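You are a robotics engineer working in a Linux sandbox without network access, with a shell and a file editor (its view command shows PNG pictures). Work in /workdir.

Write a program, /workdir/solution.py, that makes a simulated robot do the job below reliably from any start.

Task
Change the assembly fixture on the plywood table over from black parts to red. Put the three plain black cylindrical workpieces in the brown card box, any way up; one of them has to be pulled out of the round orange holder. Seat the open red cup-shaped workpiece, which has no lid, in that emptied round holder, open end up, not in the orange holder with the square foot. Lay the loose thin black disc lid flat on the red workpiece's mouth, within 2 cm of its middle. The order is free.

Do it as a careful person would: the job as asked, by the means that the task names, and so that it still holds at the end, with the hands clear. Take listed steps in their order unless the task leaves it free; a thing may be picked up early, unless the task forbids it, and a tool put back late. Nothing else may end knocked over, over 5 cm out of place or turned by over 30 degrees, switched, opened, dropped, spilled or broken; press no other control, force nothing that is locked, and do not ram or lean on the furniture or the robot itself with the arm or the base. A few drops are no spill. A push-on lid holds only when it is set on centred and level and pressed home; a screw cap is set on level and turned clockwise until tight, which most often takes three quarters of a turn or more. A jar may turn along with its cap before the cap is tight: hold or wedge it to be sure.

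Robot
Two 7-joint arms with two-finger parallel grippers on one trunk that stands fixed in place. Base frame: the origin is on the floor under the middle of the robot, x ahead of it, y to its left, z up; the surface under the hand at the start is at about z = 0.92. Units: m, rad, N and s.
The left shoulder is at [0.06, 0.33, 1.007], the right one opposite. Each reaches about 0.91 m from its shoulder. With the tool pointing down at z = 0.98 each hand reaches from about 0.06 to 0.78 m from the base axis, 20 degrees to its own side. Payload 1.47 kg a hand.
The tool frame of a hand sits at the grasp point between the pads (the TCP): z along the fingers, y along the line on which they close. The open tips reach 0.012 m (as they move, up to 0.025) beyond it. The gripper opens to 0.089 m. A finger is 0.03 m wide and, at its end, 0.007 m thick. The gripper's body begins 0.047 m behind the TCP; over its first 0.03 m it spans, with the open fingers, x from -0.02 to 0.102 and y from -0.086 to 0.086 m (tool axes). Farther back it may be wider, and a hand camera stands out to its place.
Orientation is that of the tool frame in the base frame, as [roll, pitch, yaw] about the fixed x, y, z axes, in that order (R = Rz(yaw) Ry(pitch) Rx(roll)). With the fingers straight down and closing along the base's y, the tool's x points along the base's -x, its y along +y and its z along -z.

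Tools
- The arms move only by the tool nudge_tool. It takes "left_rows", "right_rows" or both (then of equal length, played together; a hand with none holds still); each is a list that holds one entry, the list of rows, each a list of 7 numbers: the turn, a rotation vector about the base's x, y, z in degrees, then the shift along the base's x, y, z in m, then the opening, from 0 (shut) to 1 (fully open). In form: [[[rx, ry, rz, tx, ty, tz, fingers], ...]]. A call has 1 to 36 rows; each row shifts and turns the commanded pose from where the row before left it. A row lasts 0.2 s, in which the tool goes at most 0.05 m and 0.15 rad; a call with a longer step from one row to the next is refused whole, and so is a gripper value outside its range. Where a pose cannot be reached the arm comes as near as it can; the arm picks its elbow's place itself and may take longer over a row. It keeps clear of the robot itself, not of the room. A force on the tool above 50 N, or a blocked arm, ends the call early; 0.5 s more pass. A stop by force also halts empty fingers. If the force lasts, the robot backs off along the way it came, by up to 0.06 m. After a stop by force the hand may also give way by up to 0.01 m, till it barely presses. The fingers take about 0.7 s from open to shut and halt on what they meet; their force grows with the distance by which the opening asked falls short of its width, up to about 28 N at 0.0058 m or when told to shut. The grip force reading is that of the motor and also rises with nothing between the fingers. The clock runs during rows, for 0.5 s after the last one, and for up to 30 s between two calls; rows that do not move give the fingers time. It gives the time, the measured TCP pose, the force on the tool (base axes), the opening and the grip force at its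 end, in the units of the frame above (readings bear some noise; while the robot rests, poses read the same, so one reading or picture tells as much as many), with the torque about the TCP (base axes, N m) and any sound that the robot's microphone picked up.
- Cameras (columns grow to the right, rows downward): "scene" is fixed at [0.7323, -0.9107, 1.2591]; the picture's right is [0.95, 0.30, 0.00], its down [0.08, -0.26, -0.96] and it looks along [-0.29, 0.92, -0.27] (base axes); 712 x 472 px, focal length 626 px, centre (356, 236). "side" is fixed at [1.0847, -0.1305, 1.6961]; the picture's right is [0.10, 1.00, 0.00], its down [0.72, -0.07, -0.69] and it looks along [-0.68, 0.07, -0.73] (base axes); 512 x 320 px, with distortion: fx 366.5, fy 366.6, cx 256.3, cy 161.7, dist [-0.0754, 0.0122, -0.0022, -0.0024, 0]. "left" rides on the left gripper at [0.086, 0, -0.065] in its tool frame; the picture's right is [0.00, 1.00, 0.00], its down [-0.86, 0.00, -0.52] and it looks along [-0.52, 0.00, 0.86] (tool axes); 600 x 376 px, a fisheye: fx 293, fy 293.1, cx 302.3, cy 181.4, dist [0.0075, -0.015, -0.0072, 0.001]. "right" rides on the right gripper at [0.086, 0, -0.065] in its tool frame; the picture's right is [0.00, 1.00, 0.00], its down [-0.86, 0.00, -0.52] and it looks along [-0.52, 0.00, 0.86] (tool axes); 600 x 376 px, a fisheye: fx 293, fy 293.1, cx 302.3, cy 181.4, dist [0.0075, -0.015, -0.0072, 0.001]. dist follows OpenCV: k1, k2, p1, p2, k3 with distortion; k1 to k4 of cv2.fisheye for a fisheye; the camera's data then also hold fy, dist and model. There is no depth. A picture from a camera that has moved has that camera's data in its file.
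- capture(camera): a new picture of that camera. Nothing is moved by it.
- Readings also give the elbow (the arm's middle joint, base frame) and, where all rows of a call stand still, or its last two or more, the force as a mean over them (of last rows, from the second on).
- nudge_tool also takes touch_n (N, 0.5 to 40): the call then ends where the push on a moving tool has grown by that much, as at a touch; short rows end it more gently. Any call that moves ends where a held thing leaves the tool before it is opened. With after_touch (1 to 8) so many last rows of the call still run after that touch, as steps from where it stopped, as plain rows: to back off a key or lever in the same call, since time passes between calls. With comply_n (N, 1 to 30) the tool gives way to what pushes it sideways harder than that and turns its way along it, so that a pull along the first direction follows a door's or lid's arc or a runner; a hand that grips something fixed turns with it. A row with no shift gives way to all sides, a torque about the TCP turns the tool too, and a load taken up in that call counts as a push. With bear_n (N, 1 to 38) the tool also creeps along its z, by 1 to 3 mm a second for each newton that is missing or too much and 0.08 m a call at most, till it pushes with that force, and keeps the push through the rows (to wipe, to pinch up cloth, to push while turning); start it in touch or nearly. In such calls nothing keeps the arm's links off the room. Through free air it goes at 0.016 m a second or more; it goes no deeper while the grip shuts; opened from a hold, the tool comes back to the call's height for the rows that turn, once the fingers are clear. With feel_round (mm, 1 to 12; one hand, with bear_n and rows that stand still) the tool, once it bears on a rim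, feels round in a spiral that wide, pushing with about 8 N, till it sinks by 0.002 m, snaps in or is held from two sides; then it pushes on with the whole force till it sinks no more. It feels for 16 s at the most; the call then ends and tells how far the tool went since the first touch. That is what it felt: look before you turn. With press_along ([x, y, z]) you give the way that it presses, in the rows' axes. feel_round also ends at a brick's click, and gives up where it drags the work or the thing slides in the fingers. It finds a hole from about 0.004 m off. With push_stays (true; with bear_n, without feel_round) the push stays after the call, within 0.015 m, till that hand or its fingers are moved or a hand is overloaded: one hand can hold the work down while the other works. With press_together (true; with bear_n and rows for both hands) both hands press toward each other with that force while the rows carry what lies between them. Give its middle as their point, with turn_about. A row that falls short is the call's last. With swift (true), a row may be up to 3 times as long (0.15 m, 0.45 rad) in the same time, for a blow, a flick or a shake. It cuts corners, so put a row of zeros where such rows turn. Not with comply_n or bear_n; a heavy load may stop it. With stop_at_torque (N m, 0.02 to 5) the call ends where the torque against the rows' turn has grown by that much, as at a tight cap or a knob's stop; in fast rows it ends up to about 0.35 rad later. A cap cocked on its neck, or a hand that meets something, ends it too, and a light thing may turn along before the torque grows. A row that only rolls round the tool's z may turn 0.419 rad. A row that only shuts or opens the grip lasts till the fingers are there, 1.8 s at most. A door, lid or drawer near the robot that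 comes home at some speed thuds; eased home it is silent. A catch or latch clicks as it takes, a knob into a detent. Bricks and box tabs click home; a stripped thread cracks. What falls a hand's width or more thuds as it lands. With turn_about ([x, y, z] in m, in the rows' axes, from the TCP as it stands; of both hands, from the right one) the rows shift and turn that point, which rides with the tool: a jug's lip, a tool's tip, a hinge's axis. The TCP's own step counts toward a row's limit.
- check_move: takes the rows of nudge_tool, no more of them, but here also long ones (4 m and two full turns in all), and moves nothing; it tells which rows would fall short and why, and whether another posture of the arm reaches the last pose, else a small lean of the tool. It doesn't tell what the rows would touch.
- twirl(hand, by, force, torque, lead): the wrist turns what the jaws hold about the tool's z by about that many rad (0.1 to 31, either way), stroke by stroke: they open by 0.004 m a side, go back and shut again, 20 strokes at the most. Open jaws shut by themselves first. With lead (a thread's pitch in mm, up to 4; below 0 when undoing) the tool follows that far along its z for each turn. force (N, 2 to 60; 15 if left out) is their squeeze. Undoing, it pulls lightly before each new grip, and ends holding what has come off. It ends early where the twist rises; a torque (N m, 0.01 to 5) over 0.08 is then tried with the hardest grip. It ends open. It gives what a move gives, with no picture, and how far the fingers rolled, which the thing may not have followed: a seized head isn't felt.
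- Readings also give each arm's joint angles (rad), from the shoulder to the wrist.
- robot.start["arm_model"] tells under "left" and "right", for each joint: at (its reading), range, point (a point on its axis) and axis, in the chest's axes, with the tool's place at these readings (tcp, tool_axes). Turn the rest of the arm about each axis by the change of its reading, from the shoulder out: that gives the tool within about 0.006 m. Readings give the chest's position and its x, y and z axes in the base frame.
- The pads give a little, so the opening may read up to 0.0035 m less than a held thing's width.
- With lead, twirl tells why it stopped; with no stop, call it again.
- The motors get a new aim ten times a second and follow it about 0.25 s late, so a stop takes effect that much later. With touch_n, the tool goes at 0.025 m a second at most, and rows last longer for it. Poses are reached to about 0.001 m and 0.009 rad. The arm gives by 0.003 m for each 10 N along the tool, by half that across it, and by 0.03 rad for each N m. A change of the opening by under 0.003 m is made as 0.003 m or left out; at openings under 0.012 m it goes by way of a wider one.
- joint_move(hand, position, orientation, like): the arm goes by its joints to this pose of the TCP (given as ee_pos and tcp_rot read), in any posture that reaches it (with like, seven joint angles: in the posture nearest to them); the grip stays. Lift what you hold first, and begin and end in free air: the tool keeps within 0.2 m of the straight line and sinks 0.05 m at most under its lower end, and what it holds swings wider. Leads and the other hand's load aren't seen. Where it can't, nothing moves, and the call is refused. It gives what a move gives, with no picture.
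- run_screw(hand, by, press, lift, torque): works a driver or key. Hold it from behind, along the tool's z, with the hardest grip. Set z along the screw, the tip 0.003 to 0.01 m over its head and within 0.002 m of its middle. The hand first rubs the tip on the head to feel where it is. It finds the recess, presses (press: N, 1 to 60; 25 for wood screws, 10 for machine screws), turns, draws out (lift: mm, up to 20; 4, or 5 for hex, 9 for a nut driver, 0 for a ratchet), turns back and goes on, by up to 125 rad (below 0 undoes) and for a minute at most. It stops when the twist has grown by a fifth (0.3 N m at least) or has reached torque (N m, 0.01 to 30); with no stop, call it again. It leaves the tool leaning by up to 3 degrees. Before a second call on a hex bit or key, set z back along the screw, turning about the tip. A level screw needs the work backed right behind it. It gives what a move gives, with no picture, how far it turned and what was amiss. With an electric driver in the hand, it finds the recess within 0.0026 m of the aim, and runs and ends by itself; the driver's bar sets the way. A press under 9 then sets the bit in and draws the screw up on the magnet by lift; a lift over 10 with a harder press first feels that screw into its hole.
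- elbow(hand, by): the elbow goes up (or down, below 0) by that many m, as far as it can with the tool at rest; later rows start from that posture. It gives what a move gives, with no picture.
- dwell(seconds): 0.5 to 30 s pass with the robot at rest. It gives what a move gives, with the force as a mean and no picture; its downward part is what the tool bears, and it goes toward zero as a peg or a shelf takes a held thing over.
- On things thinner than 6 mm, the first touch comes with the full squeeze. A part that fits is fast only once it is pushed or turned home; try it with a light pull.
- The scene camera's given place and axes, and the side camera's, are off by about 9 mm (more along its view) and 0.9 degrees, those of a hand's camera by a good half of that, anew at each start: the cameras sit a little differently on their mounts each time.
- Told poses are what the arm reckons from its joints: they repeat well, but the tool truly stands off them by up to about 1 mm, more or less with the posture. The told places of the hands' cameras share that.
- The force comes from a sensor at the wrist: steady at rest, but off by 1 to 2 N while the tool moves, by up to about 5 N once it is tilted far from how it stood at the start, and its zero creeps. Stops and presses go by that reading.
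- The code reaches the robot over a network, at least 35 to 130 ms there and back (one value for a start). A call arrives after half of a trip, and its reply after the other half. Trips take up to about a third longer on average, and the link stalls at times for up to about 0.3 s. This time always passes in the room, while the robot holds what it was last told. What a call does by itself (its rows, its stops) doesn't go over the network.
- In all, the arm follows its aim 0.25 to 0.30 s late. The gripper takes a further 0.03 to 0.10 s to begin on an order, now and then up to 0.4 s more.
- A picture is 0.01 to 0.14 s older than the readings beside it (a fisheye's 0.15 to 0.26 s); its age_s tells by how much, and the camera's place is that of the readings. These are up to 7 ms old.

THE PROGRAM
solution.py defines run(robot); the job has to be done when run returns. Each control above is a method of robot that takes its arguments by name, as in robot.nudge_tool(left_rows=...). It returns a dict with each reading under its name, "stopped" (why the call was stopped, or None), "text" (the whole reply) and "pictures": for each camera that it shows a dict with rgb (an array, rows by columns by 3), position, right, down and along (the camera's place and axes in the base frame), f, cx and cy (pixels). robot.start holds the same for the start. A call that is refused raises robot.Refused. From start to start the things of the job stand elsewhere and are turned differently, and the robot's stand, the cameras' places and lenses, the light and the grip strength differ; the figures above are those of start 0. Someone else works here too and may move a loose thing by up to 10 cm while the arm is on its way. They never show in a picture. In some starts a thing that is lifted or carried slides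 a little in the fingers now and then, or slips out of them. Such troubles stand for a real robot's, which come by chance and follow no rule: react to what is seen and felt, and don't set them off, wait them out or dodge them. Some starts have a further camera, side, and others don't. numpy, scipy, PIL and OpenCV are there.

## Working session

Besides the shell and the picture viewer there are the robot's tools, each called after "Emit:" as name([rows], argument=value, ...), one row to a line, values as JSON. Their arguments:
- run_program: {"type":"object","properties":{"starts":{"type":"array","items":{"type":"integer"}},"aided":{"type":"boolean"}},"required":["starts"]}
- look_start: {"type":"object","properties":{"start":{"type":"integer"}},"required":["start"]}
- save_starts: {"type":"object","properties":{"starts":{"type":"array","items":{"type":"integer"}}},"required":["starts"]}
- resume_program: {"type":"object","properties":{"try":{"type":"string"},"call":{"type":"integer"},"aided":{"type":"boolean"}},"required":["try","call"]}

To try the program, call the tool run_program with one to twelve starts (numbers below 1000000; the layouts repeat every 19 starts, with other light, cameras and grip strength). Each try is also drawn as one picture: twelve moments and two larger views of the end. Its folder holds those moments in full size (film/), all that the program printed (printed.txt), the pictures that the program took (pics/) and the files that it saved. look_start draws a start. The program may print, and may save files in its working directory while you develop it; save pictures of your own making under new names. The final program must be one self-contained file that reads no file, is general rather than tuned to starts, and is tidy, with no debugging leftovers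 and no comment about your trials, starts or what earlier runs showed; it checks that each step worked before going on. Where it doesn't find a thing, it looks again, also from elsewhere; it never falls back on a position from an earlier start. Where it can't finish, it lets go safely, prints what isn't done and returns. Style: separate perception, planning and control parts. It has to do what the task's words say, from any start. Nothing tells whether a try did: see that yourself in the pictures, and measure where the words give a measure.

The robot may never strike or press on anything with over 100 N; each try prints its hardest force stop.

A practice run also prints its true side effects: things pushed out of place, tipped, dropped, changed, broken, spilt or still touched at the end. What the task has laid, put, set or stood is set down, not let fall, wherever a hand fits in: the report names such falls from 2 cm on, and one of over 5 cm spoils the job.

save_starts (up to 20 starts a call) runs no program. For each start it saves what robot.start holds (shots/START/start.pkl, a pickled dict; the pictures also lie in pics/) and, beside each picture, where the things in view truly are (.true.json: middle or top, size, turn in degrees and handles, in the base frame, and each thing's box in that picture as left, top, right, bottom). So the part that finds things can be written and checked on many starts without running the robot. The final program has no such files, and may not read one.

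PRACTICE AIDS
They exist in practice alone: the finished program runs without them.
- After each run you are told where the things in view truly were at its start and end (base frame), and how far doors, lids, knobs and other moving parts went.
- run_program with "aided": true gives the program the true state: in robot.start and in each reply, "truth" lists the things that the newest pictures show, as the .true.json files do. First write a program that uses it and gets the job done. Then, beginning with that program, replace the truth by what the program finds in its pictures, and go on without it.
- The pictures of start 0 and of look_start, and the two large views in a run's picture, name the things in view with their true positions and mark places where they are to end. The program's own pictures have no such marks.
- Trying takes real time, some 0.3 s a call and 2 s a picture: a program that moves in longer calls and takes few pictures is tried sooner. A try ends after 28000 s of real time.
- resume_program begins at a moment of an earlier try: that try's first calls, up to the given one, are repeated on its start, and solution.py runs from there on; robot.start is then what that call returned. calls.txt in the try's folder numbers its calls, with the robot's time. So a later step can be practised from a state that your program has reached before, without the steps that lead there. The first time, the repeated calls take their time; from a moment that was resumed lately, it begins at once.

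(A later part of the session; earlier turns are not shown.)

```bash
cd /workdir && cat build.sh && wc -l src/*.py && cat src/00_head.py src/10_perception.py
```

```text
#!/bin/bash
cd /workdir
cat src/00_head.py src/10_perception.py src/20_planning.py src/30_control.py src/40_job.py > solution.py
if [ "$1" != "final" ]; then cat src/90_debug.py >> solution.py; fi
python3 -c "import ast;ast.parse(open('solution.py').read())" && wc -l solution.py
  111 src/00_head.py
  633 src/10_perception.py
  278 src/20_planning.py
  183 src/30_control.py
  308 src/40_job.py
   57 src/90_debug.py
   41 src/91_tip.py
   27 src/92_drop.py
   37 src/exp_arm.py
 1675 total
"""Changes the assembly fixture over from black parts to red.

Perception finds the parts by fitting their outlines in the hand cameras' pictures,
planning chooses grips and places, control moves the arms, and the job ties them together.
Units are metres, radians and newtons, in the base frame unless said otherwise.
"""
import itertools
from dataclasses import dataclass, field, replace

import cv2
import numpy as np
from scipy.ndimage import binary_fill_holes, distance_transform_edt, gaussian_filter1d
from scipy.optimize import least_squares
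from scipy.spatial.transform import Rotation

MM = 0.001
DEG = np.pi / 180
UP = np.array([0.0, 0.0, 1.0])

TABLE_Z = 0.92
SHOULDER = {"left": np.array([0.06, 0.33, 1.007]), "right": np.array([0.06, -0.33, 1.007])}
FULL_GAP = 89 * MM
WORK_AREA = (0.25, -0.62), (0.92, 0.62)


def turn(vector):
    """The rotation matrix of a rotation vector."""
    return Rotation.from_rotvec(vector).as_matrix()


def rotvec(matrix):
    return Rotation.from_matrix(matrix).as_rotvec()


def yawed(angle):
    return turn(UP * angle)


def swing(axis):
    """The least rotation that takes the vertical to this unit axis."""
    normal = np.cross(UP, axis)
    size = np.linalg.norm(normal)
    return turn((normal / size if size > 1e-9 else np.array([1.0, 0.0, 0.0])) * np.arctan2(size, axis[2]))


def bearing(vector):
    return np.arctan2(vector[1], vector[0])


def level(angle):
    """The level unit vector with this bearing."""
    return np.array([np.cos(angle), np.sin(angle), 0.0])


def wrap(angle):
    return (angle + np.pi) % (2 * np.pi) - np.pi


def at_height(point, z):
    return np.array([point[0], point[1], z])


def apart(a, b):
    """The level distance between two points."""
    return float(np.hypot(a[0] - b[0], a[1] - b[1]))


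def tool_frame(yaw, back=UP):
    """Tool axes with the camera's side at this bearing and the wrist in the direction back."""
    return swing(back) @ yawed(yaw) @ np.diag([1.0, -1.0, -1.0])


def leaning_frame(yaw, lean):
    """Tool axes with the camera's side at this bearing and the wrist leaned away from that side."""
    return tool_frame(yaw) @ turn([0, lean, 0])


def tool_yaw(frame):
    return bearing(swing(-frame[:, 2]).T @ frame[:, 0])


def unit(vector):
    return vector / np.linalg.norm(vector)


@dataclass(frozen=True, eq=False)
class Pose:
    """The place of a TCP and its tool axes."""
    position: np.ndarray
    frame: np.ndarray

    def shifted(self, shift):
        return Pose(self.position + shift, self.frame)

    def backed(self, distance):
        """Drawn back along the fingers."""
        return self.shifted(-distance * self.frame[:, 2])

    def raised_to(self, z):
        return Pose(at_height(self.position, max(z, self.position[2])), self.frame)

    def to_base(self, points):
        return points @ self.frame.T + self.position

    def carrying(self, held):
        """A thing given in the tool frame, as it stands in the base frame."""
        return replace(held, centre=self.to_base(held.centre), frame=self.frame @ held.frame)

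    def gripping(self, thing):
        """A thing given in the base frame, as it stands in the tool frame."""
        return replace(thing, centre=(thing.centre - self.position) @ self.frame, frame=self.frame.T @ thing.frame)

# ---------------------------------------------------------------------------- the parts and the hand

RADIUS = 20 * MM            # of the workpieces and the lid
PIECE_HEIGHT = 25 * MM
LID_EDGE = 2.4 * MM         # thickness of the lid's brim
LID_BOSS = 3.5 * MM         # the boss under the brim
LID_GAP = 2.4 * MM          # between the brim and the mouth that it lies on
HOLDER_FLOOR = 6 * MM       # heights over the holder's foot
HOLDER_TOP = 46 * MM
HOLDER_BORE = 20.5 * MM     # radius inside its two walls
BOX_HALF = np.array([60, 50, 30]) * MM
BOX_WALL = 3 * MM
FINGER_HALF_WIDTH = 15 * MM


def tip_reach(gap):
    """How far the fingertips stand beyond the TCP at this opening."""
    return float(np.interp(gap / MM, [0, 18, 39, 49, 58, 71, 89],
                           [24.3, 25.0, 24.0, 22.7, 21.3, 18.2, 12.2])) * MM


def lathe(profile, first=0, last=360, count=41):
    """Corners of a solid turned from (radius, height) pairs in mm, between two angles in degrees."""
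    angles = np.linspace(first, last, count) * DEG
    return np.vstack([np.c_[r * np.cos(angles), r * np.sin(angles), np.full(count, z)]
                      for r, z in profile]) * MM


def cuboid(xs, ys, zs):
    return np.array(list(itertools.product(xs, ys, zs)))


@dataclass(frozen=True, eq=False)
class Shape:
    """A kind of thing: its convex solids, and the colour that sets it off from the table."""
    name: str
    solids: tuple
    colour: str


DRUM = lathe([(19.3, -12.5), (20, -11.8), (20, 11.8), (19.3, 12.5)])
PIECE = Shape("black workpiece", (DRUM,), "black")
CUP = Shape("red workpiece", (DRUM,), "red")
LID = Shape("lid", (lathe([(19.6, -1.2), (20, -0.6), (20, 0.4), (19.3, 1.2)]),), "black")
BOX = Shape("box", (cuboid(*np.c_[-BOX_HALF, BOX_HALF]),), "brown")
HOLDER = Shape("round holder", (lathe([(26, 0), (26, 6)]),) + tuple(
    lathe([(20.8, 4), (25.9, 4), (20.8, 45.8), (25.9, 45.8)], side + first, side + first + 15.5, 3)
    for side in (90, 270) for first in (-31, -15.5, 0, 15.5)), "orange")


@dataclass(eq=False)
class Thing:
    """A shape at a pose. The score is the share of its outline that the pictures bear out."""
    shape: Shape
    centre: np.ndarray
    frame: np.ndarray
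    score: float = 0.0

    @property
    def axis(self):
        return self.frame[:, 2]

    @property
    def tilt(self):
        return float(np.arccos(min(1.0, abs(self.axis[2]))))

    @property
    def yaw(self):
        return bearing(self.frame[:, 0])

    def solids(self):
        return [solid @ self.frame.T + self.centre for solid in self.shape.solids]


def finger_solids(gap):
    """Convex solids round both fingers and their links, in the tool frame."""
    tip, half = tip_reach(gap), gap / 2
    solids = []
    for side in (-1, 1):
        solids.append(cuboid((-0.017, 0.017), side * (half + np.array([-0.0005, 0.016])), (tip - 0.05, tip + 0.001)))
        solids.append(cuboid((-0.017, 0.017), side * (half + np.array([-0.004, 0.05])), (tip - 0.08, tip - 0.035)))
    return solids


# ---------------------------------------------------------------------------- perception

class Camera:
    """What has been learnt of a hand's camera."""

    def __init__(self):
        self.offset = np.zeros(6)   # shift and turn from its told pose, in its own axes
        self.wood = None            # the table's colour as it sees it
        self.calibrated = False


class View:
    """One picture of a hand's fisheye camera, with the solids of the hand that block its sight."""

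    def __init__(self, picture, camera, blinds):
        self.rgb = np.asarray(picture["rgb"], np.float32)
        self.camera, self.blinds = camera, blinds
        self.told_position = np.array(picture["position"], float)
        self.told_frame = turn(rotvec(np.array([picture["right"], picture["down"], picture["along"]]).T))
        self.focal = np.array([picture["f"], picture.get("fy", picture["f"])])
        self.middle = np.array([picture["cx"], picture["cy"]])
        self.lens = np.array(picture["dist"], float)
        self.update()

    def update(self):
        """Takes over the camera's newest calibration."""
        self.position, self.frame = self.pose(self.camera.offset)
        clear = np.zeros(self.rgb.shape[:2], np.uint8)
        cv2.circle(clear, tuple(self.middle.astype(int)), int(0.98 * self.focal[0]), 1, -1)
        clear[:2] = clear[-18:] = clear[:, :2] = clear[:, -2:] = 0
        for solid in self.blinds:
            cv2.fillConvexPoly(clear, cv2.convexHull(self.project(solid).round().astype(np.int32)), 0)
        self.clear = clear.astype(np.float32)
        colours = self.rgb[::4, ::4][clear[::4, ::4] > 0]
        red, green, blue = colours.T
        warm = (red > 1.04 * blue) & (green > 0.6 * red) & (green >= np.percentile(green, 60))
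        self.wood = np.median(colours[warm], axis=0) if warm.sum() > 50 else np.array([150.0, 128.0, 110.0])
        self.likeness = self.colour_maps()

    def pose(self, offset):
        return self.told_position + self.told_frame @ offset[:3], self.told_frame @ turn(offset[3:6])

    def local(self, points):
        return (points - self.position) @ self.frame

    def project(self, points):
        local = self.local(points)
        off_axis = np.hypot(local[..., 0], local[..., 1]) + 1e-12
        angle = np.minimum(np.arctan2(off_axis, local[..., 2]), 1.4)
        bent = angle * np.polyval(np.r_[self.lens[::-1], 1], angle ** 2)
        return local[..., :2] * (bent / off_axis)[..., None] * self.focal + self.middle

    def sight_lines(self, pixels):
        """Unit vectors through these pixels, in the camera's axes."""
        flat = (pixels - self.middle) / self.focal
        bent = np.linalg.norm(flat, axis=1) + 1e-12
        angle = bent
        for _ in range(8):
            angle = bent / np.polyval(np.r_[self.lens[::-1], 1], angle ** 2)
        return np.c_[flat * (np.sin(angle) / bent)[:, None], np.cos(angle)]

    def contrast(self, colour):
        """A picture that falls across the outline of a thing of this colour; 1 is the table's brightness."""
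        red, green, _ = np.moveaxis(self.rgb / self.wood, 2, 0)
        return red - green if colour in ("red", "orange") else -(red + green) / 2

    def colour_maps(self):
        """For each colour a picture of how well each pixel has it, from 0 to 1."""
        wood = self.wood if self.camera.wood is None else self.camera.wood * self.wood[1] / self.camera.wood[1]
        relative = (cv2.GaussianBlur(self.rgb, (0, 0), 1.0) / wood + 0.02).astype(np.float32)
        shade = relative[..., 1]
        redness, blueness = np.log(relative[..., 0] / shade), np.log(relative[..., 2] / shade)
        reddish, cool = ramp(redness, 0.35, 0.6), ramp(blueness - redness, 0.14, 0.26)
        return {"black": ramp(shade, 0.7, 0.5) * ramp(redness, 0.3, 0.15) * cool,
                "brown": ramp(shade, 0.85, 0.65) * ramp(redness, 0.3, 0.2),
                "table": ramp(shade, 0.55, 0.7) * ramp(redness, 0.35, 0.25) * (1 - cool),
                "slate": ramp(relative[..., 2] - relative[..., 0], 0.0, 0.2),
                "bright": ramp(relative[..., 0], 0.0, 1.0),
                "red": reddish * ramp(blueness, 0.14, 0.28),
                "orange": reddish * ramp(blueness, 0.28, 0.14)}


def ramp(values, zero, one):
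    return np.clip((values - zero) / (one - zero), 0, 1).astype(np.float32)


def sample(image, pixels, how=cv2.INTER_LINEAR):
    pixels = np.asarray(pixels, np.float32)
    if pixels.ndim == 2:
        return np.concatenate([sample(image, pixels[None, first:first + 30000], how)[0]
                               for first in range(0, len(pixels), 30000)])
    return cv2.remap(image, pixels[..., 0], pixels[..., 1], how)


def plane_grid(low, high, cell, z):
    xs, ys = np.meshgrid(np.arange(low[0], high[0], cell), np.arange(low[1], high[1], cell))
    return np.dstack([xs, ys, np.full(xs.shape, z)])


def wood_grain(view, grid):
    """The picture laid on the table's plane: its fine grain, and where there is nothing but grain."""
    pixels = view.project(grid)
    shade = np.log(sample(view.rgb[..., 1:].mean(axis=2), pixels, cv2.INTER_CUBIC).clip(0) + 5)
    grain = cv2.GaussianBlur(shade, (0, 0), 1.0) - cv2.GaussianBlur(shade, (0, 0), 4.0)
    near = np.linalg.norm(grid - view.position, axis=2) < 0.42
    bare = (sample(view.likeness["table"] * view.clear, pixels) > 0.5) & (abs(grain) < 0.07) & near
    return grain, cv2.erode(bare.astype(np.uint8), np.ones((37, 37))) > 0


def grain_shift(patch, window):
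    """Where the patch lies in the window, from its middle, in cells; None without a sharp match."""
    match = cv2.matchTemplate(window, patch, cv2.TM_CCOEFF_NORMED)
    row, column = np.unravel_index(match.argmax(), match.shape)
    if match[row, column] < 0.55 or min(row, column) == 0 or max(row, column) == len(match) - 1:
        return None
    m = match[row - 1:row + 2, column - 1:column + 2].astype(float)
    slope = np.array([m[1, 2] - m[1, 0], m[2, 1] - m[0, 1]]) / 2
    skew = (m[0, 2] + m[2, 0] - m[0, 0] - m[2, 2]) / 4
    bend = np.array([[2 * m[1, 1] - m[1, 2] - m[1, 0], skew], [skew, 2 * m[1, 1] - m[2, 1] - m[0, 1]]])
    if np.linalg.eigvalsh(bend)[0] < 0.01:
        return None
    return np.linalg.solve(bend, slope) + np.array([column, row]) - len(match) // 2


def grain_matches(views, grid, cell, span):
    """Pairs of views with the sight lines in which both see the same spots of grain."""
    grains = [wood_grain(view, grid) for view in views]
    half, edge = 16, 16 + span
    pairs = []
    for a, b in itertools.combinations(range(len(views)), 2):
        shared = (grains[a][1] & grains[b][1])[edge:-edge:24, edge:-edge:24]
        spots = []
        for row, column in np.argwhere(shared) * 24 + edge:
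            shift = grain_shift(grains[a][0][row - half:row + half + 1, column - half:column + half + 1],
                                grains[b][0][row - edge:row + edge + 1, column - edge:column + edge + 1])
            if shift is not None:
                spots.append((grid[row, column], grid[row, column] + np.r_[shift * cell, 0]))
        if spots:
            pairs.append([(views[k], views[k].sight_lines(views[k].project(points)))
                          for k, points in zip((a, b), np.swapaxes(spots, 0, 1))])
    return pairs


def calibrate(views):
    """Finds how the camera sits on its mount: so that the table's grain lines up in these views."""
    camera, cell = views[0].camera, 0.8 * MM
    camera.wood = np.median([view.wood for view in views], axis=0)
    places = np.array([view.position[:2] for view in views])
    grid = plane_grid(places.min(axis=0) - 0.17, places.max(axis=0) + 0.17, cell, TABLE_Z)
    spread = np.r_[np.full(3, 5 * MM), np.full(3, 0.5 * DEG)]

    def spots(view, lines, offset):
        position, frame = view.pose(offset)
        lines = lines @ frame.T
        return (position + lines * (TABLE_Z - position[2]) / lines[:, 2:])[:, :2]

    def misses(offset):
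        gaps = [(spots(*a, offset) - spots(*b, offset)).ravel() / MM for a, b in pairs]
        return np.concatenate(gaps + [0.3 * offset / spread])

    for span, scale in ((36, 6.0), (10, 1.0), (3, 0.3)):
< truncated lines 374-471 >
def blobs(views, colour, low, high, heights, inner, outer, least):
    """Places where the views agree on a patch of this colour that fills the inner radius but not the outer."""
    cell = inner / 7
    size = np.arange(-int(outer / cell) - 2, int(outer / cell) + 3) * cell
    radii = np.hypot(*np.meshgrid(size, size))
    disc, ring = radii < inner, abs(radii - outer) < 1.5 * cell
    kernel = (disc / disc.sum() - ring / ring.sum()).astype(np.float32)
    maps = [np.dstack([view.likeness[colour] * view.clear, view.clear]) for view in views]
    peaks = []
    for z in heights:
        grid = plane_grid(low, high, cell, z)
        total = np.zeros(grid.shape[:2] + (2,), np.float32)
        for view, layers in zip(views, maps):
            nearness = np.exp(-(np.linalg.norm(grid - view.position, axis=2) / 0.25) ** 2).astype(np.float32)
            total += sample(layers, view.project(grid)) * nearness[..., None]
        rating = cv2.filter2D(total[..., 0] / (total[..., 1] + 0.003), -1, kernel)
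        tops = (rating > least) & (rating == cv2.dilate(rating, np.ones((7, 7))))
        peaks += [(rating[row, column], grid[row, column]) for row, column in np.argwhere(tops)]
    places = []
    for _, place in sorted(peaks, key=lambda peak: -peak[0]):
        if all(apart(place, other) > 1.5 * inner for other in places):
            places.append(place)
    return places


def best_of(things):
    return max(things, key=lambda thing: thing.score, default=None)


def nearest_views(views, point, margin=RADIUS):
    """The nearest views of the point, all of one camera if one has enough of them."""
    showing = sorted((view for view in views if sees(view, point, margin)),
                     key=lambda view: np.linalg.norm(view.position - point))
    groups = ([view for view in showing if view.camera is nearest.camera] for nearest in showing)
    return next((own for own in groups if len(own) >= 3), showing)[:4]


def sightings(views, table, colour, heights, inner, outer, least, margin=RADIUS):
    """The patches of this colour over the table that two views or more show, each with its nearest views."""
    places = [place for place in blobs(views, colour, *WORK_AREA, heights, inner, outer, least) if table.holds(place)]
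    pairs = [(place, nearest_views(views, place, margin)) for place in places]
    return [(place, near) for place, near in pairs if len(near) >= 2]


def colour_share(views, points, colour):
    """How much of these points the views show in this colour."""
    pixels = [view.project(points) for view in views]
    seen = np.array([sample(view.clear, spots) for view, spots in zip(views, pixels)])
    like = np.array([sample(view.likeness[colour], spots) for view, spots in zip(views, pixels)])
    return float((seen * like).sum() / (seen.sum() + 1e-6))


class Table:
    """The table top as a survey shows it, in cells of a grid: its extent, its bare parts, and what stands on it."""
    CELL = 2 * MM

    def __init__(self, views):
        self.grid = plane_grid(*WORK_AREA, self.CELL, TABLE_Z)
        seen, bare = self.backdrop(views, self.grid)
        free = (seen & bare).any(axis=0)
        self.extent = binary_fill_holes(self.closed(~self.closed(~free, 0.008), 0.04))
        self.to_mark = self.distances(free & ((seen & ~bare).sum(axis=0) < 2))
        covered = ~self.closed(free, 0.007)
        self.to_thing = self.distances(~covered)
        # Nothing stands as high as a point behind which some view shows bare table.
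        self.heights = np.where(covered | ~self.extent, 2 * BOX_HALF[2], 0.0)
        covered &= self.distances(self.extent) > 0.012
        for height in np.arange(15, 136, 15) * MM:
            if covered.any():
                self.heights[covered] = height
                seen, bare = self.backdrop(views, self.grid[covered] + UP * height)
                covered[covered] = ~(seen & bare).any(axis=0)
        self.known_heights = np.zeros_like(self.heights)

    @staticmethod
    def backdrop(views, points):
        """For each view and point: whether the view shows it, and whether it shows bare table there."""
        pixels = [view.project(points) for view in views]
        seen = [(sample(view.clear, spots) > 0.99) & (np.linalg.norm(points - view.position, axis=-1) < 0.42)
                for view, spots in zip(views, pixels)]
        bare = [sample(cv2.erode(view.likeness["table"], np.ones((3, 3))), spots) > 0.5
                for view, spots in zip(views, pixels)]
        return np.array(seen), np.array(bare)

    def distances(self, mask):
        return distance_transform_edt(mask) * self.CELL

    def closed(self, mask, radius):
        """The mask with its gaps of up to this radius filled."""
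        return self.distances(self.distances(~mask) <= radius) > radius

    def cells(self, points):
        index = np.round((points[..., :2] - self.grid[0, 0, :2]) / self.CELL).astype(int)
        return index[..., 1].clip(0, self.grid.shape[0] - 1), index[..., 0].clip(0, self.grid.shape[1] - 1)

    def holds(self, place):
        return self.extent[self.cells(lathe([(15, 0)], count=9) + place)].any()

    def bare_share(self, place):
        """How much of a ring round a part at this place is bare table."""
        return float((self.to_thing[self.cells(lathe([(34, 0), (42, 0), (50, 0)]) + place)] > 0).mean())

    def limit_height(self, thing, height=None):
        """Takes note that nothing stands higher than this where the thing is; by default, than its top."""
        corners = np.vstack(thing.solids())
        reach = np.linalg.norm(corners[:, :2] - thing.centre[:2], axis=1).max() + 0.006
        under = np.linalg.norm(self.grid[..., :2] - thing.centre[:2], axis=2) < reach
        height = corners[:, 2].max() - TABLE_Z if height is None else height
        self.heights[under] = np.minimum(self.heights[under], height)

    def enter(self, solid):
        """Takes note that this convex solid stands on the table."""
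        corners = np.column_stack(self.cells(solid)[::-1]).astype(np.int32)
        cv2.fillConvexPoly(self.known_heights, cv2.convexHull(corners), float(solid[:, 2].max() - TABLE_Z))

    def tops(self, points):
        """The z up to which things may stand at these points."""
        cells = self.cells(points)
        return TABLE_Z + np.maximum(self.heights[cells], self.known_heights[cells])


def stands_out(thing, views, covers=()):
    """The share of the thing's outline with clearly more of its colour inside than outside; 0 if most is hidden."""
    marks, whole = [], 0
    for view in views:
        whole += len(outline(view, thing)[1])
        _, pixels, normals = outline(view, thing, covers)
        if len(pixels):
            image = view.contrast(thing.shape.colour)
            marks += list(sample(image, pixels - 3 * normals) - sample(image, pixels + 3.5 * normals) > 0.12)
    return float(np.mean(marks)) if len(marks) > max(20, 0.3 * whole) else 0.0


def fit_workpiece(shape, place, views, covers=()):
    """The workpiece at this place, standing or else leaning or lying on its side."""
    standing = Thing(shape, at_height(place, TABLE_Z + PIECE_HEIGHT / 2), np.eye(3))
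    standing = fit(standing, views, (0.01, 0.01, 0.003, 0, 0, 0), covers=covers)
    if standing.score > 0.8:
        return standing
    tries = [fit(Thing(shape, place, np.eye(3)), views, (0.01, 0.01, 0.01, 0.2, 0.2, 0), covers=covers)]
    tries += [fit(Thing(shape, at_height(place, TABLE_Z + RADIUS), swing(level(yaw))), views,
                  (0.01, 0.01, 0.004, 0, 0, 0.5), covers=covers) for yaw in np.arange(0, 180, 45) * DEG]
    other = best_of(tries)
    return other if other.score > standing.score + 0.08 else standing


def fit_part(colour, place, views, covers=()):
    """The workpiece or lid of this colour that suits the views best at this place."""
    if colour == "red":
        return fit_workpiece(CUP, place, views, covers)
    lid = fit(Thing(LID, place, np.eye(3)), views, (0.01, 0.01, 0.01, 0.3, 0.3, 0), covers=covers,
              spans=(9, 8, 6, 4, 3, 2, 2))
    piece = fit_workpiece(PIECE, place, views, covers)
    sunk = np.vstack(piece.solids())[:, 2].min() < TABLE_Z - 5 * MM
    return lid if sunk or lid.score > piece.score + 0.08 else piece


def neighbours(place, things):
    """The things near enough to hide or crowd a part at this place, but not those that are at the place itself."""
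    return [thing for thing in things if 0.03 < apart(thing.centre, place) < (0.14 if thing.shape is BOX else 0.08)]


def find_parts(views, table, fixtures):
    """The black workpieces, red workpieces and lids that the views show on the table, among these fixtures.

    A first guess has to fit, to stand out and to have bare table round it. Parts that crowd each other are then
    fitted again without the stretches of outline that they share.
    """
    heights = TABLE_Z + np.array([4, 13, 24, 35, 46, 58]) * MM
    guesses = []
    for colour in ("black", "red"):
        for place, near in sightings(views, table, colour, heights, 16 * MM, 28 * MM, 0.4):
            covers = neighbours(place, fixtures)
            guess = fit_part(colour, place, near, covers)
            if guess.score * stands_out(guess, near, covers) * table.bare_share(guess.centre) > 0.33:
                guesses.append((guess, near, covers))
    parts = []
    for part, near, covers in sorted(guesses, key=lambda guess: -guess[0].score):
        beside = neighbours(part.centre, [guess[0] for guess in guesses])
        if beside:
            part = fit_part(part.shape.colour, part.centre, near, beside + covers)
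        if (part.score > 0.55 and stands_out(part, near, beside + covers) > 0.7
                and -0.004 < part.centre[2] - TABLE_Z < 0.075
                and all(np.linalg.norm(part.centre - other.centre) > 0.012 for other in parts)):
            parts.append(with_mouth(part, near))
    return parts


def hollow(view, centre, axis):
    """Whether the end of a red workpiece that faces along this axis is open: darker inside than on its rim."""
    end = centre + axis * PIECE_HEIGHT / 2
    rim, inside = (lathe([(radius, 0) for radius in radii]) @ swing(axis).T + end for radii in ((17.5,), (6, 9, 12)))
    return colour_share([view], inside, "bright") < 0.8 * colour_share([view], rim, "bright")


def with_mouth(part, views):
    """A red workpiece with its axis pointing out of its mouth; any other part as it is."""
    if part.shape is not CUP:
        return part
    view = max(views, key=lambda view: abs(unit(view.position - part.centre) @ part.axis))
    facing = part.axis * np.sign((view.position - part.centre) @ part.axis)
    return replace(part, frame=swing(facing if hollow(view, part.centre, facing) else -facing))


def refit(part, views, covers=()):
    """The part fitted afresh in near views; None if it isn't there any more."""
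    shift = 0.004 if len(views) > 1 else 0.0005
    tip = 0.1 if len(views) > 1 and (part.shape is LID or part.tilt > 0) else 0
    part = fit(part, views, (0.006, 0.006, shift, tip, tip, tip), covers=covers, spans=(12, 9, 6, 4, 3, 2, 2))
    return part if part.score > 0.5 and stands_out(part, views, covers) > 0.5 else None


def fit_held(held, pose, view):
    """The held thing in the tool frame, as the view from this pose shows it; as it was if the view is unclear."""
    seen = pose.gripping(fit(pose.carrying(held), [view], (0.002, 0.002, 0.004, 0, 0.05, 0), axes=pose.frame,
                             spans=(16, 12, 9, 6, 4, 3, 2, 2)))
    return seen if seen.score > 0.8 else held


def has_slid(before, after):
    """Whether two looks at a held thing differ by more than their scatter."""
    aside, _, along = abs(after.centre - before.centre)
    return aside > 1.5 * MM or along > 2.5 * MM or after.axis @ before.axis < np.cos(5 * DEG)


def seated(shape, holder):
    """A workpiece as it stands in the holder, or the lid as it lies on that workpiece."""
    height = PIECE_HEIGHT + LID_GAP + LID_EDGE / 2 if shape is LID else PIECE_HEIGHT / 2
    return Thing(shape, holder.centre + UP * (HOLDER_FLOOR + height), np.eye(3))


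def lies_flat(lid, holder):
    """Whether the lid lies level on the workpiece in the holder."""
    miss = lid.centre - seated(LID, holder).centre
    return lid.tilt < 7 * DEG and abs(miss[2]) < 5 * MM and np.hypot(*miss[:2]) < 0.01


def fit_holder(holder, views, filled, covers=(), spans=(8, 6, 4, 3, 2, 2)):
    sink = 0.004 if len(views) > 1 else 0
    for some in (spans[:-2], spans[-2:]):
        content = [seated(PIECE, holder)] if filled else []
        holder = fit(holder, views, (0.01, 0.01, sink, 0, 0, 0.4), covers=content + list(covers), spans=some)
    return holder


def find_holder(views, table):
    """The orange holder with the round foot, or None."""
    tries = [fit_holder(Thing(HOLDER, at_height(place, TABLE_Z + 0.004), yawed(yaw)), near, filled)
             for place, near in sightings(views, table, "orange", [TABLE_Z + 0.015], 27 * MM, 48 * MM, 0.15, 0.03)
             for yaw in np.arange(0, 180, 30) * DEG for filled in (True, False)]
    return best_of([holder for holder in tries if holder.score > 0.55])


def holder_content(holder, view):
    """The shapes in the holder, from the bottom up, as a view through the gap between its walls shows them."""
    floor = holder.centre + UP * HOLDER_FLOOR
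    facing = bearing(view.position - floor) / DEG
    flank = lathe([(20, 12), (20, 15), (20, 18)], facing - 30, facing + 30, 13) + floor
    top = lathe([(radius, PIECE_HEIGHT / MM) for radius in (5, 9, 13, 17.5)]) + floor
    if colour_share([view], top, "black") > 0.5:
        return [CUP, LID] if colour_share([view], flank, "bright") > 0.5 else [PIECE]
    is_cup = colour_share([view], top, "red") > 0.5 and hollow(view, seated(CUP, holder).centre, UP)
    return [CUP] if is_cup else []


def fit_box(box, views, covers=(), spans=(24, 18, 12, 8, 5, 4)):
    return fit(box, views, (0.02, 0.02, 0, 0, 0, 0.3), covers=covers, spans=spans)


def find_box(views, table):
    """The card box, or None."""
    tries = [fit_box(Thing(BOX, place, yawed(yaw)), near)
             for place, near in sightings(views, table, "brown", [TABLE_Z + BOX_HALF[2]], 48 * MM, 90 * MM, 0.3, 0.04)
             for yaw in np.arange(0, 180, 22.5) * DEG]
    return best_of([box for box in tries if box.score > 0.45])


def in_box(box, point, margin=0.0):
    return bool(np.all(abs((point - box.centre) @ box.frame) < BOX_HALF - margin))


def box_content(box, view):
    """The black workpieces that a view from straight above shows in the box; their tops are bluer than the card."""
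    floor = TABLE_Z + BOX_WALL
    places = blobs([view], "slate", box.centre - 0.11, box.centre + 0.11, [floor + PIECE_HEIGHT], 18 * MM, 25 * MM, 0.11)
    return [Thing(PIECE, at_height(place, floor + PIECE_HEIGHT / 2), np.eye(3))
            for place in places if in_box(box, place, 0.8 * RADIUS)
            and colour_share([view], lathe([(5, 0), (12, 0)]) + place, "slate") > 0.5]
```

```bash
cd /workdir && cat src/20_planning.py src/30_control.py
```

```text
# ---------------------------------------------------------------------------- planning

LOOK_Z = TABLE_Z + 0.14         # least height of the empty hand's TCP on its way across the table
CARRY_Z = TABLE_Z + 0.11        # the same with a part, which then clears the box and the holder
CAMERA_PLACE = np.array([0.086, 0, -0.065])
GRIP_GAP = 54 * MM              # opening on the way down round a part
GRIP_DEPTH = 13 * MM            # how far the tips go down a standing workpiece
BOX_GAP = 44 * MM               # opening that lets go in the box
TIPPING_LEAN = -30 * DEG        # of a grip that can then turn the part by a right angle


@dataclass
class Grip:
    """A way to take a part, and what it is for: to use the part, to tip it over, or to shift it."""
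    cost: float
    side: str
    yaw: float
    lean: float
    purpose: str


def outward(side):
    return 1 if side == "left" else -1


def heading(side, position):
    return bearing(position - SHOULDER[side])


def nearer_side(position):
    return min(SHOULDER, key=lambda side: apart(position, SHOULDER[side]))


def all_yaws(side, position):
    return heading(side, position) + np.arange(-135, 136, 7.5) * DEG


def within_reach(side, pose):
    """Whether the wrist is near enough to the shoulder, and the last joint is off its stops."""
    back, out = -pose.frame[:, 2], pose.position - SHOULDER[side]
    wrist = out + 0.247 * back - 0.076 * unit(out - back * (out @ back))
    twist = wrap(tool_yaw(pose.frame) - bearing(out))
    return 0.25 < np.linalg.norm(wrist) < 0.643 and abs(twist) < 155 * DEG


def leaned_into_reach(side, pose):
    """The pose with the wrist leaned toward the shoulder as far as the reach calls for."""
    axis = level(heading(side, pose.position) - np.pi / 2)
    for angle in np.arange(0, 46, 3) * DEG:
        leaned = Pose(pose.position, turn(axis * angle) @ pose.frame)
        if within_reach(side, leaned):
            return leaned
    return pose


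def park_pose(side):
    return Pose(np.array([0.47, 0.46 * outward(side), TABLE_Z + 0.23]), tool_frame(-90 * DEG * outward(side)))


def survey_poses(side, round_number):
    """Poses from which a hand's camera sees its half of the table; each round looks from other places."""
    shift = [(0, 0, 0), (-0.04, 0.05, 0), (0.03, 0.02, -0.02)][round_number % 3]
    looks = [(0.55, 0.36, 0.22, -90), (0.55, 0.17, 0.22, -90), (0.51, -0.02, 0.19, -90), (0.57, 0.24, 0.18, 0),
             (0.51, -0.02, 0.19, 90), (0.55, 0.17, 0.22, 90), (0.55, 0.36, 0.22, 90)]
    return [leaned_into_reach(side, Pose((np.array(look[:3]) + shift) * (1, outward(side), 1) + UP * TABLE_Z,
                                         tool_frame(look[3] * DEG * outward(side)))) for look in looks]


def view_pose(side, target, yaw, z=LOOK_Z, slant=24 * DEG, lean=0.0):
    """The pose at height z that puts the camera on the side yaw of the target, at this slant from above it."""
    frame = leaning_frame(yaw, lean)
    camera = frame @ CAMERA_PLACE
    aside = np.tan(slant) * (z + camera[2] - target[2]) * level(yaw)
    return leaned_into_reach(side, Pose(at_height(target + aside - camera, z), frame))


def across(side, position, yaw, prefer=None):
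    """The yaw at right angles to this one that is nearer to the preferred one, or else twists the wrist less."""
    ahead = heading(side, position)
    twist = 0.0 if prefer is None else np.clip(wrap(prefer - ahead), -50 * DEG, 50 * DEG)
    return min((yaw - np.pi / 2, yaw + np.pi / 2), key=lambda other: abs(wrap(other - ahead) - twist))


def carry_height(table, start, goal):
    """The height of the TCP at which a held part clears what stands along the straight way."""
    way = np.linspace(start, goal, 60)[:, None] + lathe([(radius, 0) for radius in range(0, 60, 4)])
    return max(CARRY_Z, table.tops(way).max() + 0.045)


def crowding(pose, table, others=()):
    """How badly the open hand at this pose is in the way of what stands on the table."""
    tip = tip_reach(GRIP_GAP)
    layers = GRIP_GAP / 2 + np.array([0, 0.008, 0.016])
    fingers = pose.to_base(cuboid(np.linspace(-0.018, 0.018, 7), np.r_[-layers, layers], (tip, tip - 0.02)))
    slices = [((-0.021, -0.078), (0.022, 0.079), tip - 0.055), ((-0.03, -0.096), (0.031, 0.097), -0.04),
              ((0.03, -0.045), (0.115, 0.046), -0.04)]
    slices += [((-half, -half), (half, half), z) for half, z in ((0.06, -0.1), (0.085, -0.15), (0.12, -0.22))]
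    body = pose.to_base(np.vstack([plane_grid(low, high, 0.006, z).reshape(-1, 3) for low, high, z in slices]))
    cost = 0.3 * (table.tops(fingers) > fingers[:, 2]).sum() + np.sqrt((table.tops(body) > body[:, 2]).sum())
    for other in others:
        room = np.linalg.norm(fingers[:, :2] - other.centre[:2], axis=1).min() - RADIUS
        cost += max(0.0, 8 - room / MM)
    return cost


def pose_cost(side, pose, table, prefer, others=()):
    """Infinite out of reach; else the crowding, and a little for the turn from the preferred yaw."""
    if not (within_reach(side, pose) and within_reach(side, pose.backed(0.03))):
        return np.inf
    ahead = heading(side, pose.position)
    return crowding(pose, table, others) + 0.3 * abs(wrap(tool_yaw(pose.frame) - ahead) - wrap(prefer - ahead))


def is_lying(part):
    return part.tilt > 50 * DEG


def is_right_way_up(part):
    return part.shape is not CUP or part.axis[2] > np.cos(50 * DEG)


def grip_pose(part, yaw, lean=0.0):
    """The pose that grips the part across its diameter, with the camera's side nearest to yaw."""
    axis = part.axis * (1 if part.axis[2] >= 0 else -1)
    closing = level(yaw - np.pi / 2)
    closing = unit(closing - axis * (closing @ axis))
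    back = turn(closing * lean) @ (UP if is_lying(part) else axis)
    pad = 6 * MM    # from a fingertip to the spot that holds
    if is_lying(part):
        hold = part.centre + part.axis * (pad if lean else 0)
    elif part.shape is LID:
        hold = part.centre + axis * (pad - LID_EDGE / 2 - LID_BOSS / 2)
    else:
        hold = part.centre + axis * (pad + PIECE_HEIGHT / 2 - GRIP_DEPTH)
    return Pose(hold + back * (tip_reach(2 * RADIUS) - pad), np.c_[np.cross(back, closing), closing, -back])


def grip_yaws(side, part, purpose):
    """The yaws at which the part can be gripped, each with a cost: a leaning part is best taken where it is level."""
    if part.tilt < 6 * DEG:
        return [(yaw, 0.0) for yaw in all_yaws(side, part.centre)]
    spacing = 15 if not is_lying(part) else 360 if purpose == "tip" else 180
    return [(bearing(part.axis) + angle, 8 * abs(np.sin(angle))) for angle in np.arange(0, 360, spacing) * DEG]


def best_grip(part, table, others, purpose, sides, leans, prefer=None):
    """The cheapest grip on the part by one of these hands, at one of these leans."""
    grips = []
    for side, lean in itertools.product(sides, leans):
        wish = heading(side, part.centre) if prefer is None else prefer
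        grips += [Grip(pose_cost(side, grip_pose(part, yaw, lean), table, wish, others) + 3 * abs(lean) + extra,
                       side, yaw, lean, purpose) for yaw, extra in grip_yaws(side, part, purpose)]
    return min(grips, key=lambda grip: grip.cost)


def choose_grip(side, part, table, others, prefer):
    """The next grip on a part that this hand needs: its own if it can, else one that tips or shifts the part."""
    if is_right_way_up(part):
        grip, limit = best_grip(part, table, others, "use", [side], [0.0], prefer), np.inf
    else:
        grip, limit = best_grip(part, table, others, "tip", SHOULDER, [TIPPING_LEAN]), 4
    if grip.cost >= limit:
        leans = [0.0] if part.shape is LID else np.array([0, -12, 12, -24, 24]) * DEG
        grip = best_grip(part, table, others, "shift", SHOULDER, leans)
    return grip if grip.cost < np.inf else None


def resting_lean(held):
    """The least lean of the tool at which the held thing stands or lies level."""
    return (np.arctan2(held.axis[0], -held.axis[2]) + np.pi / 4) % (np.pi / 2) - np.pi / 4


def resting_pose(held, place, yaw, lean):
    """The pose that sets the held thing down on this place."""
    pose = Pose(np.zeros(3), leaning_frame(yaw, lean))
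    thing = pose.carrying(held)
    return pose.shifted(place - at_height(thing.centre, np.vstack(thing.solids())[:, 2].min()))


def choose_free_spot(table, sides, near, reach=0.63):
    """A bare, even place on the table within this distance of these shoulders, not far from near."""
    rating = 2 * np.minimum(table.to_mark, 0.035) + np.minimum(table.to_thing, 0.09)
    rating -= 0.03 * np.linalg.norm(table.grid[..., :2] - near[:2], axis=2)
    for side in sides:
        distance = np.linalg.norm(table.grid[..., :2] - SHOULDER[side][:2], axis=2)
        rating[(distance < 0.42) | (distance > reach)] = -1
    return table.grid[np.unravel_index(rating.argmax(), rating.shape)]


def choose_rest(side, pose, held, table, taker, tip_over):
    """The pose that sets the held thing on a free spot, from where the taker's hand or a tipping grip can go on."""
    lean = resting_lean(held) + (np.pi / 2 if tip_over else 0)
    if is_right_way_up(Pose(pose.position, leaning_frame(0, lean)).carrying(held)):
        spot = choose_free_spot(table, {side, taker}, pose.position)
        poses = [resting_pose(held, spot, yaw, lean) for yaw in all_yaws(side, spot)]
        return min(poses, key=lambda rest: pose_cost(side, rest, table, tool_yaw(pose.frame)))

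    def cost(rest):
        tipping = best_grip(rest.carrying(held), table, (), "tip", [side], [TIPPING_LEAN])
        return pose_cost(side, rest, table, tool_yaw(pose.frame)) + min(tipping.cost, 10)

    # Crosswise to the arm, the wrist can lean both ways without going out of reach.
    twists = np.array([-115, -90, -65, 65, 90, 115]) * DEG
    spots = [choose_free_spot(table, {side}, pose.position, reach) for reach in (0.47, 0.54)]
    return min((resting_pose(held, spot, heading(side, spot) + twist, lean) for spot in spots for twist in twists),
               key=cost)


def choose_holder_yaw(side, holder, table):
    """The better of the two tool yaws at which the fingers close through the gaps between the holder's walls."""
    piece, ahead = seated(PIECE, holder), heading(side, holder.centre)
    costs = {yaw: pose_cost(side, grip_pose(piece, yaw), table, ahead)
             + (0 if within_reach(side, grip_pose(piece, yaw, 22 * DEG).shifted(UP * 0.05)) else 20)
             for yaw in (holder.yaw - np.pi / 2, holder.yaw + np.pi / 2)}
    return min(costs, key=costs.get) if min(costs.values()) < np.inf else None


def entry_pose(held, holder, yaw, tilt, inset, depth):
    """The pose with the held thing tilted away from the camera, its low edge by the top of the wall on that side.

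    The low edge is depth under the wall's top, and the thing's flank is inset short of the wall.
    """
    toward = -level(yaw)
    axis = np.cos(tilt) * UP + np.sin(tilt) * toward
    spoke = np.cos(tilt) * toward - np.sin(tilt) * UP
    height = LID_EDGE if held.shape is LID else PIECE_HEIGHT
    overhang = min(max(depth, 0) * np.tan(tilt), height * np.sin(tilt))
    edge = holder.centre + UP * (HOLDER_TOP - depth) + toward * (HOLDER_BORE - inset - overhang)
    frame = leaning_frame(yaw, resting_lean(held) + tilt)
    return Pose(edge - RADIUS * spoke + height / 2 * axis - frame @ held.centre, frame)


def entry_way(held, holder, yaw):
    """The poses that lead the held thing in between the holder's walls, from just above them.

    It has half a millimetre of play there. So it goes in tilted, with its low edge well inside one wall,
    slides up to that wall, which lines the light holder up with it, and only then swings level.
    """
    tilt, depth = (22 * DEG, 10 * MM) if held.shape is LID else (14 * DEG, 4.5 * MM)
    inset, push, inside = 4 * MM, 1.5 * MM, 8 * MM
    steps = [(tilt, inset, -inside), (tilt, inset, depth), (tilt, -push, depth), (tilt / 2, -push, depth),
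             (0, -push, min(depth + MM, inside)), (0, MM, inside)]
    return [entry_pose(held, holder, yaw, *step) for step in steps]


def finger_thickness(height):
    """A finger's thickness at this height over its tip."""
    return np.interp(height / MM, [0, 9, 10, 38, 42, 48, 58, 76], [7, 7, 13, 13, 20, 24, 32, 48]) * MM


def choose_box_slot(box, content, count):
    """A spot and a closing direction, in the box's axes, for the next of count workpieces that are to go in."""
    inner = BOX_HALF[:2] - BOX_WALL
    spots = plane_grid(-inner + RADIUS + MM, inner - RADIUS, 2 * MM, 0).reshape(-1, 3)[:, :2]
    spots, closing = np.vstack([spots, spots]), np.repeat(np.eye(2), len(spots), axis=0)
    span = BOX_GAP / 2 + finger_thickness(2 * BOX_HALF[2] - BOX_WALL - PIECE_HEIGHT + GRIP_DEPTH)
    room = (inner - abs(spots) - np.where(closing > 0, span, RADIUS)).min(axis=1)
    spots, closing, room = (values[room > MM] for values in (spots, closing, room))
    hand = np.where(closing > 0, BOX_GAP / 2 + finger_thickness(GRIP_DEPTH), FINGER_HALF_WIDTH)

    def room_beside(other):
        to_hand = np.linalg.norm(np.maximum(abs(spots - other) - hand, 0), axis=1) - RADIUS
        return np.minimum(np.linalg.norm(spots - other, axis=1) - 2 * RADIUS, to_hand)

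    def best(room, count):
        """The least room in the best run of so many placings, and its first placing."""
        if count <= 1:
            return room.max(), room.argmax()
        return max((min(room[k], best(np.minimum(room, between[k]), count - 1)[0]) + 0.01 * room[k], k)
                   for k in np.flatnonzero(room >= min(2 * MM, room.max())))

    between = [room_beside(spot) for spot in spots]
    for piece in content:
        room = np.minimum(room, room_beside(((piece.centre - box.centre) @ box.frame)[:2]))
    k = best(room, count)[1]
    return np.r_[spots[k], BOX_WALL - BOX_HALF[2]], bearing(closing[k])


# ---------------------------------------------------------------------------- control

class Mishap(Exception):
    """A step went wrong in a way that a fresh look may mend."""


class Arm:
    """One arm with its gripper and camera."""

    def __init__(self, robot, side):
        self.robot, self.side = robot, side
        self.camera = Camera()
        self.reading = robot.start
        self.aim = self.pose        # as commanded
        self.opening = FULL_GAP
        self.held = None            # in the tool frame
        self.held_look = None       # the same as the camera shows it

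    def read(self, name):
        return self.reading[f"{self.side}_{name}"]

    @property
    def pose(self):
        return Pose(np.array(self.read("ee_pos")), Rotation.from_euler("xyz", self.read("tcp_rot")).as_matrix())

    @property
    def gap(self):
        return self.read("finger_gap")

    @property
    def roll(self):
        """How far the upper arm is rolled. It creeps round as the arm works, and the shoulder toward its stop."""
        return abs(self.read("joint angles")[2])

    @property
    def load(self):
        """The held thing in the base frame."""
        return self.pose.carrying(self.held)

    def command(self, control, **arguments):
        try:
            self.reading = control(**arguments)
        except self.robot.Refused as refusal:
            self.aim = self.pose
            raise Mishap(f"the {self.side} arm refused a move: {refusal}") from None

    def unfold(self, pose):
        """Goes to the pose by the joints, into a posture with the elbow up and the shoulder facing the work."""
        ahead, sign = heading(self.side, pose.position), outward(self.side)
        posture = [-sign * ahead, 0.2, 0, 1.4, 0, 1.3, sign * wrap(tool_yaw(pose.frame) - ahead)]
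        self.command(self.robot.joint_move, hand=self.side, position=pose.position.tolist(),
                     orientation=Rotation.from_matrix(pose.frame).as_euler("xyz").tolist(),
                     like=list(map(float, posture)))
        self.aim = self.pose

    def path(self, goal, step):
        """Poses on the straight way to the goal. The tool turns the way that keeps the last joint off its stops."""
        start = self.aim
        ahead = [heading(self.side, pose.position) for pose in (start, goal)]
        twisted = ahead[0] + outward(self.side) * self.read("joint angles")[6]
        yaws = [twisted + wrap(tool_yaw(start.frame) - twisted), ahead[1] + wrap(tool_yaw(goal.frame) - ahead[1])]
        backs = [-start.frame[:, 2], -goal.frame[:, 2]]

        def poses(count):
            return [Pose(start.position + share * (goal.position - start.position),
                         tool_frame(np.interp(share, (0, 1), yaws), unit(backs[0] + share * (backs[1] - backs[0]))))
                    for share in np.arange(count + 1) / count]

        frames = [pose.frame for pose in poses(20)]
        turning = 20 * max(np.linalg.norm(rotvec(after @ before.T)) for before, after in zip(frames, frames[1:]))
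        count = max(np.linalg.norm(goal.position - start.position) / step, turning / min(0.135, 25 * step))
        return poses(int(count) + 1)[1:]

    def follow(self, share):
        """Corrects the reckoned aim by a share of what the measured pose differs from it."""
        pose, aim = self.pose, self.aim
        self.aim = Pose(aim.position + share * (pose.position - aim.position),
                        turn(share * rotvec(pose.frame @ aim.frame.T)) @ aim.frame)

    def play(self, poses, **options):
        """Runs through the poses. Returns why it was stopped, or None."""
        for first in range(0, len(poses), 36):
            rows = []
            for pose in poses[first:first + 36]:
                rows.append([*(rotvec(pose.frame @ self.aim.frame.T) / DEG).tolist(),
                             *(pose.position - self.aim.position).tolist(), min(1.0, self.opening / FULL_GAP)])
                self.aim = pose
            self.command(self.robot.nudge_tool, **{f"{self.side}_rows": [rows]}, **options)
            self.follow(1.0 if self.reading["stopped"] else 0.35)
            if self.held and not self.is_gripping():
                name, self.held = self.held.shape.name, None
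                raise Mishap(f"the {name} slipped out of the fingers")
            if self.reading["stopped"]:
                return self.reading["stopped"]
        return None

    def move(self, goal, step=0.04):
        stopped = self.play(self.path(goal, step) + [goal])
        if stopped:
            raise Mishap(f"the {self.side} arm was stopped: {stopped}")
        if np.linalg.norm(self.pose.position - goal.position) > 0.01:
            self.aim = self.pose
            raise Mishap(f"the {self.side} arm fell short of its goal")

    def rise(self, z):
        """Goes straight up to this height, if it is lower."""
        if self.aim.position[2] < z - 3 * MM:
            self.move(leaned_into_reach(self.side, self.aim.raised_to(z)), 0.025)

    def travel(self, goal, z=LOOK_Z):
        """Goes up to this height and across, to the goal or to a place over it."""
        self.rise(z)
        self.move(leaned_into_reach(self.side, goal.raised_to(z)))

    def lower(self, goal, step=0.005):
        """Goes slowly to a goal among the things on the table, where nothing should be in the way."""
        if self.feel(goal, step):
            raise Mishap(f"the {self.side} hand met something on its way")

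    def settle(self, goal):
        """Trims the commanded position till the measured one is at the goal."""
        for _ in range(3):
            if np.linalg.norm(goal.position - self.pose.position) < 0.8 * MM:
                break
            self.follow(0.5)
            self.move(goal)

    def feel(self, goal, step=0.004, force=3.0):
        """Goes slowly toward the goal and stops at a touch. True if it touched."""
        return self.play(self.path(goal, step), touch_n=force) is not None

    def set_gap(self, gap):
        self.opening = gap
        self.play([self.aim])

    def is_gripping(self):
        return abs(self.gap - 2 * RADIUS) < 4 * MM

    def grip(self, part):
        self.set_gap(0.0)
        self.play([self.aim])
        if not self.is_gripping():
            raise Mishap(f"the fingers missed the {part.shape.name}")
        self.held = self.pose.gripping(part)
        self.held.centre[1] = 0.0
        self.held_look = fit_held(self.held, self.pose, self.look())

    def release(self, gap):
        """Opens this far and draws the fingers back."""
        self.held = None
        self.set_gap(gap)
        self.move(self.aim.backed(0.03), 0.01)

    def look(self):
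        picture = self.robot.capture(camera=self.side)["pictures"][self.side]
        return View(picture, self.camera, [self.pose.to_base(solid) for solid in finger_solids(self.gap)])

    def look_from(self, pose):
        self.travel(pose)
        return self.look()

    def check_grip(self):
        """Looks whether the held thing has slid or pivoted in the fingers, and gives the view."""
        view = self.look()
        seen = fit_held(self.held_look, self.pose, view)
        if has_slid(self.held_look, seen):
            self.held = replace(seen, centre=self.held.centre + seen.centre - self.held_look.centre)
            self.held_look = seen
        # Between the fingers it counts as where it shows: the camera sees its goal with the same error.
        self.held.centre[1] = seen.centre[1]
        return view

    def park(self):
        """Goes out of the other arm's way, and takes up a fresh posture there."""
        home = park_pose(self.side)
        if np.linalg.norm(self.aim.position - home.position) > 0.01:
            self.rise(LOOK_Z)
            self.opening = FULL_GAP
            self.move(home)
        if self.roll > 0.3:
            self.unfold(home)
```

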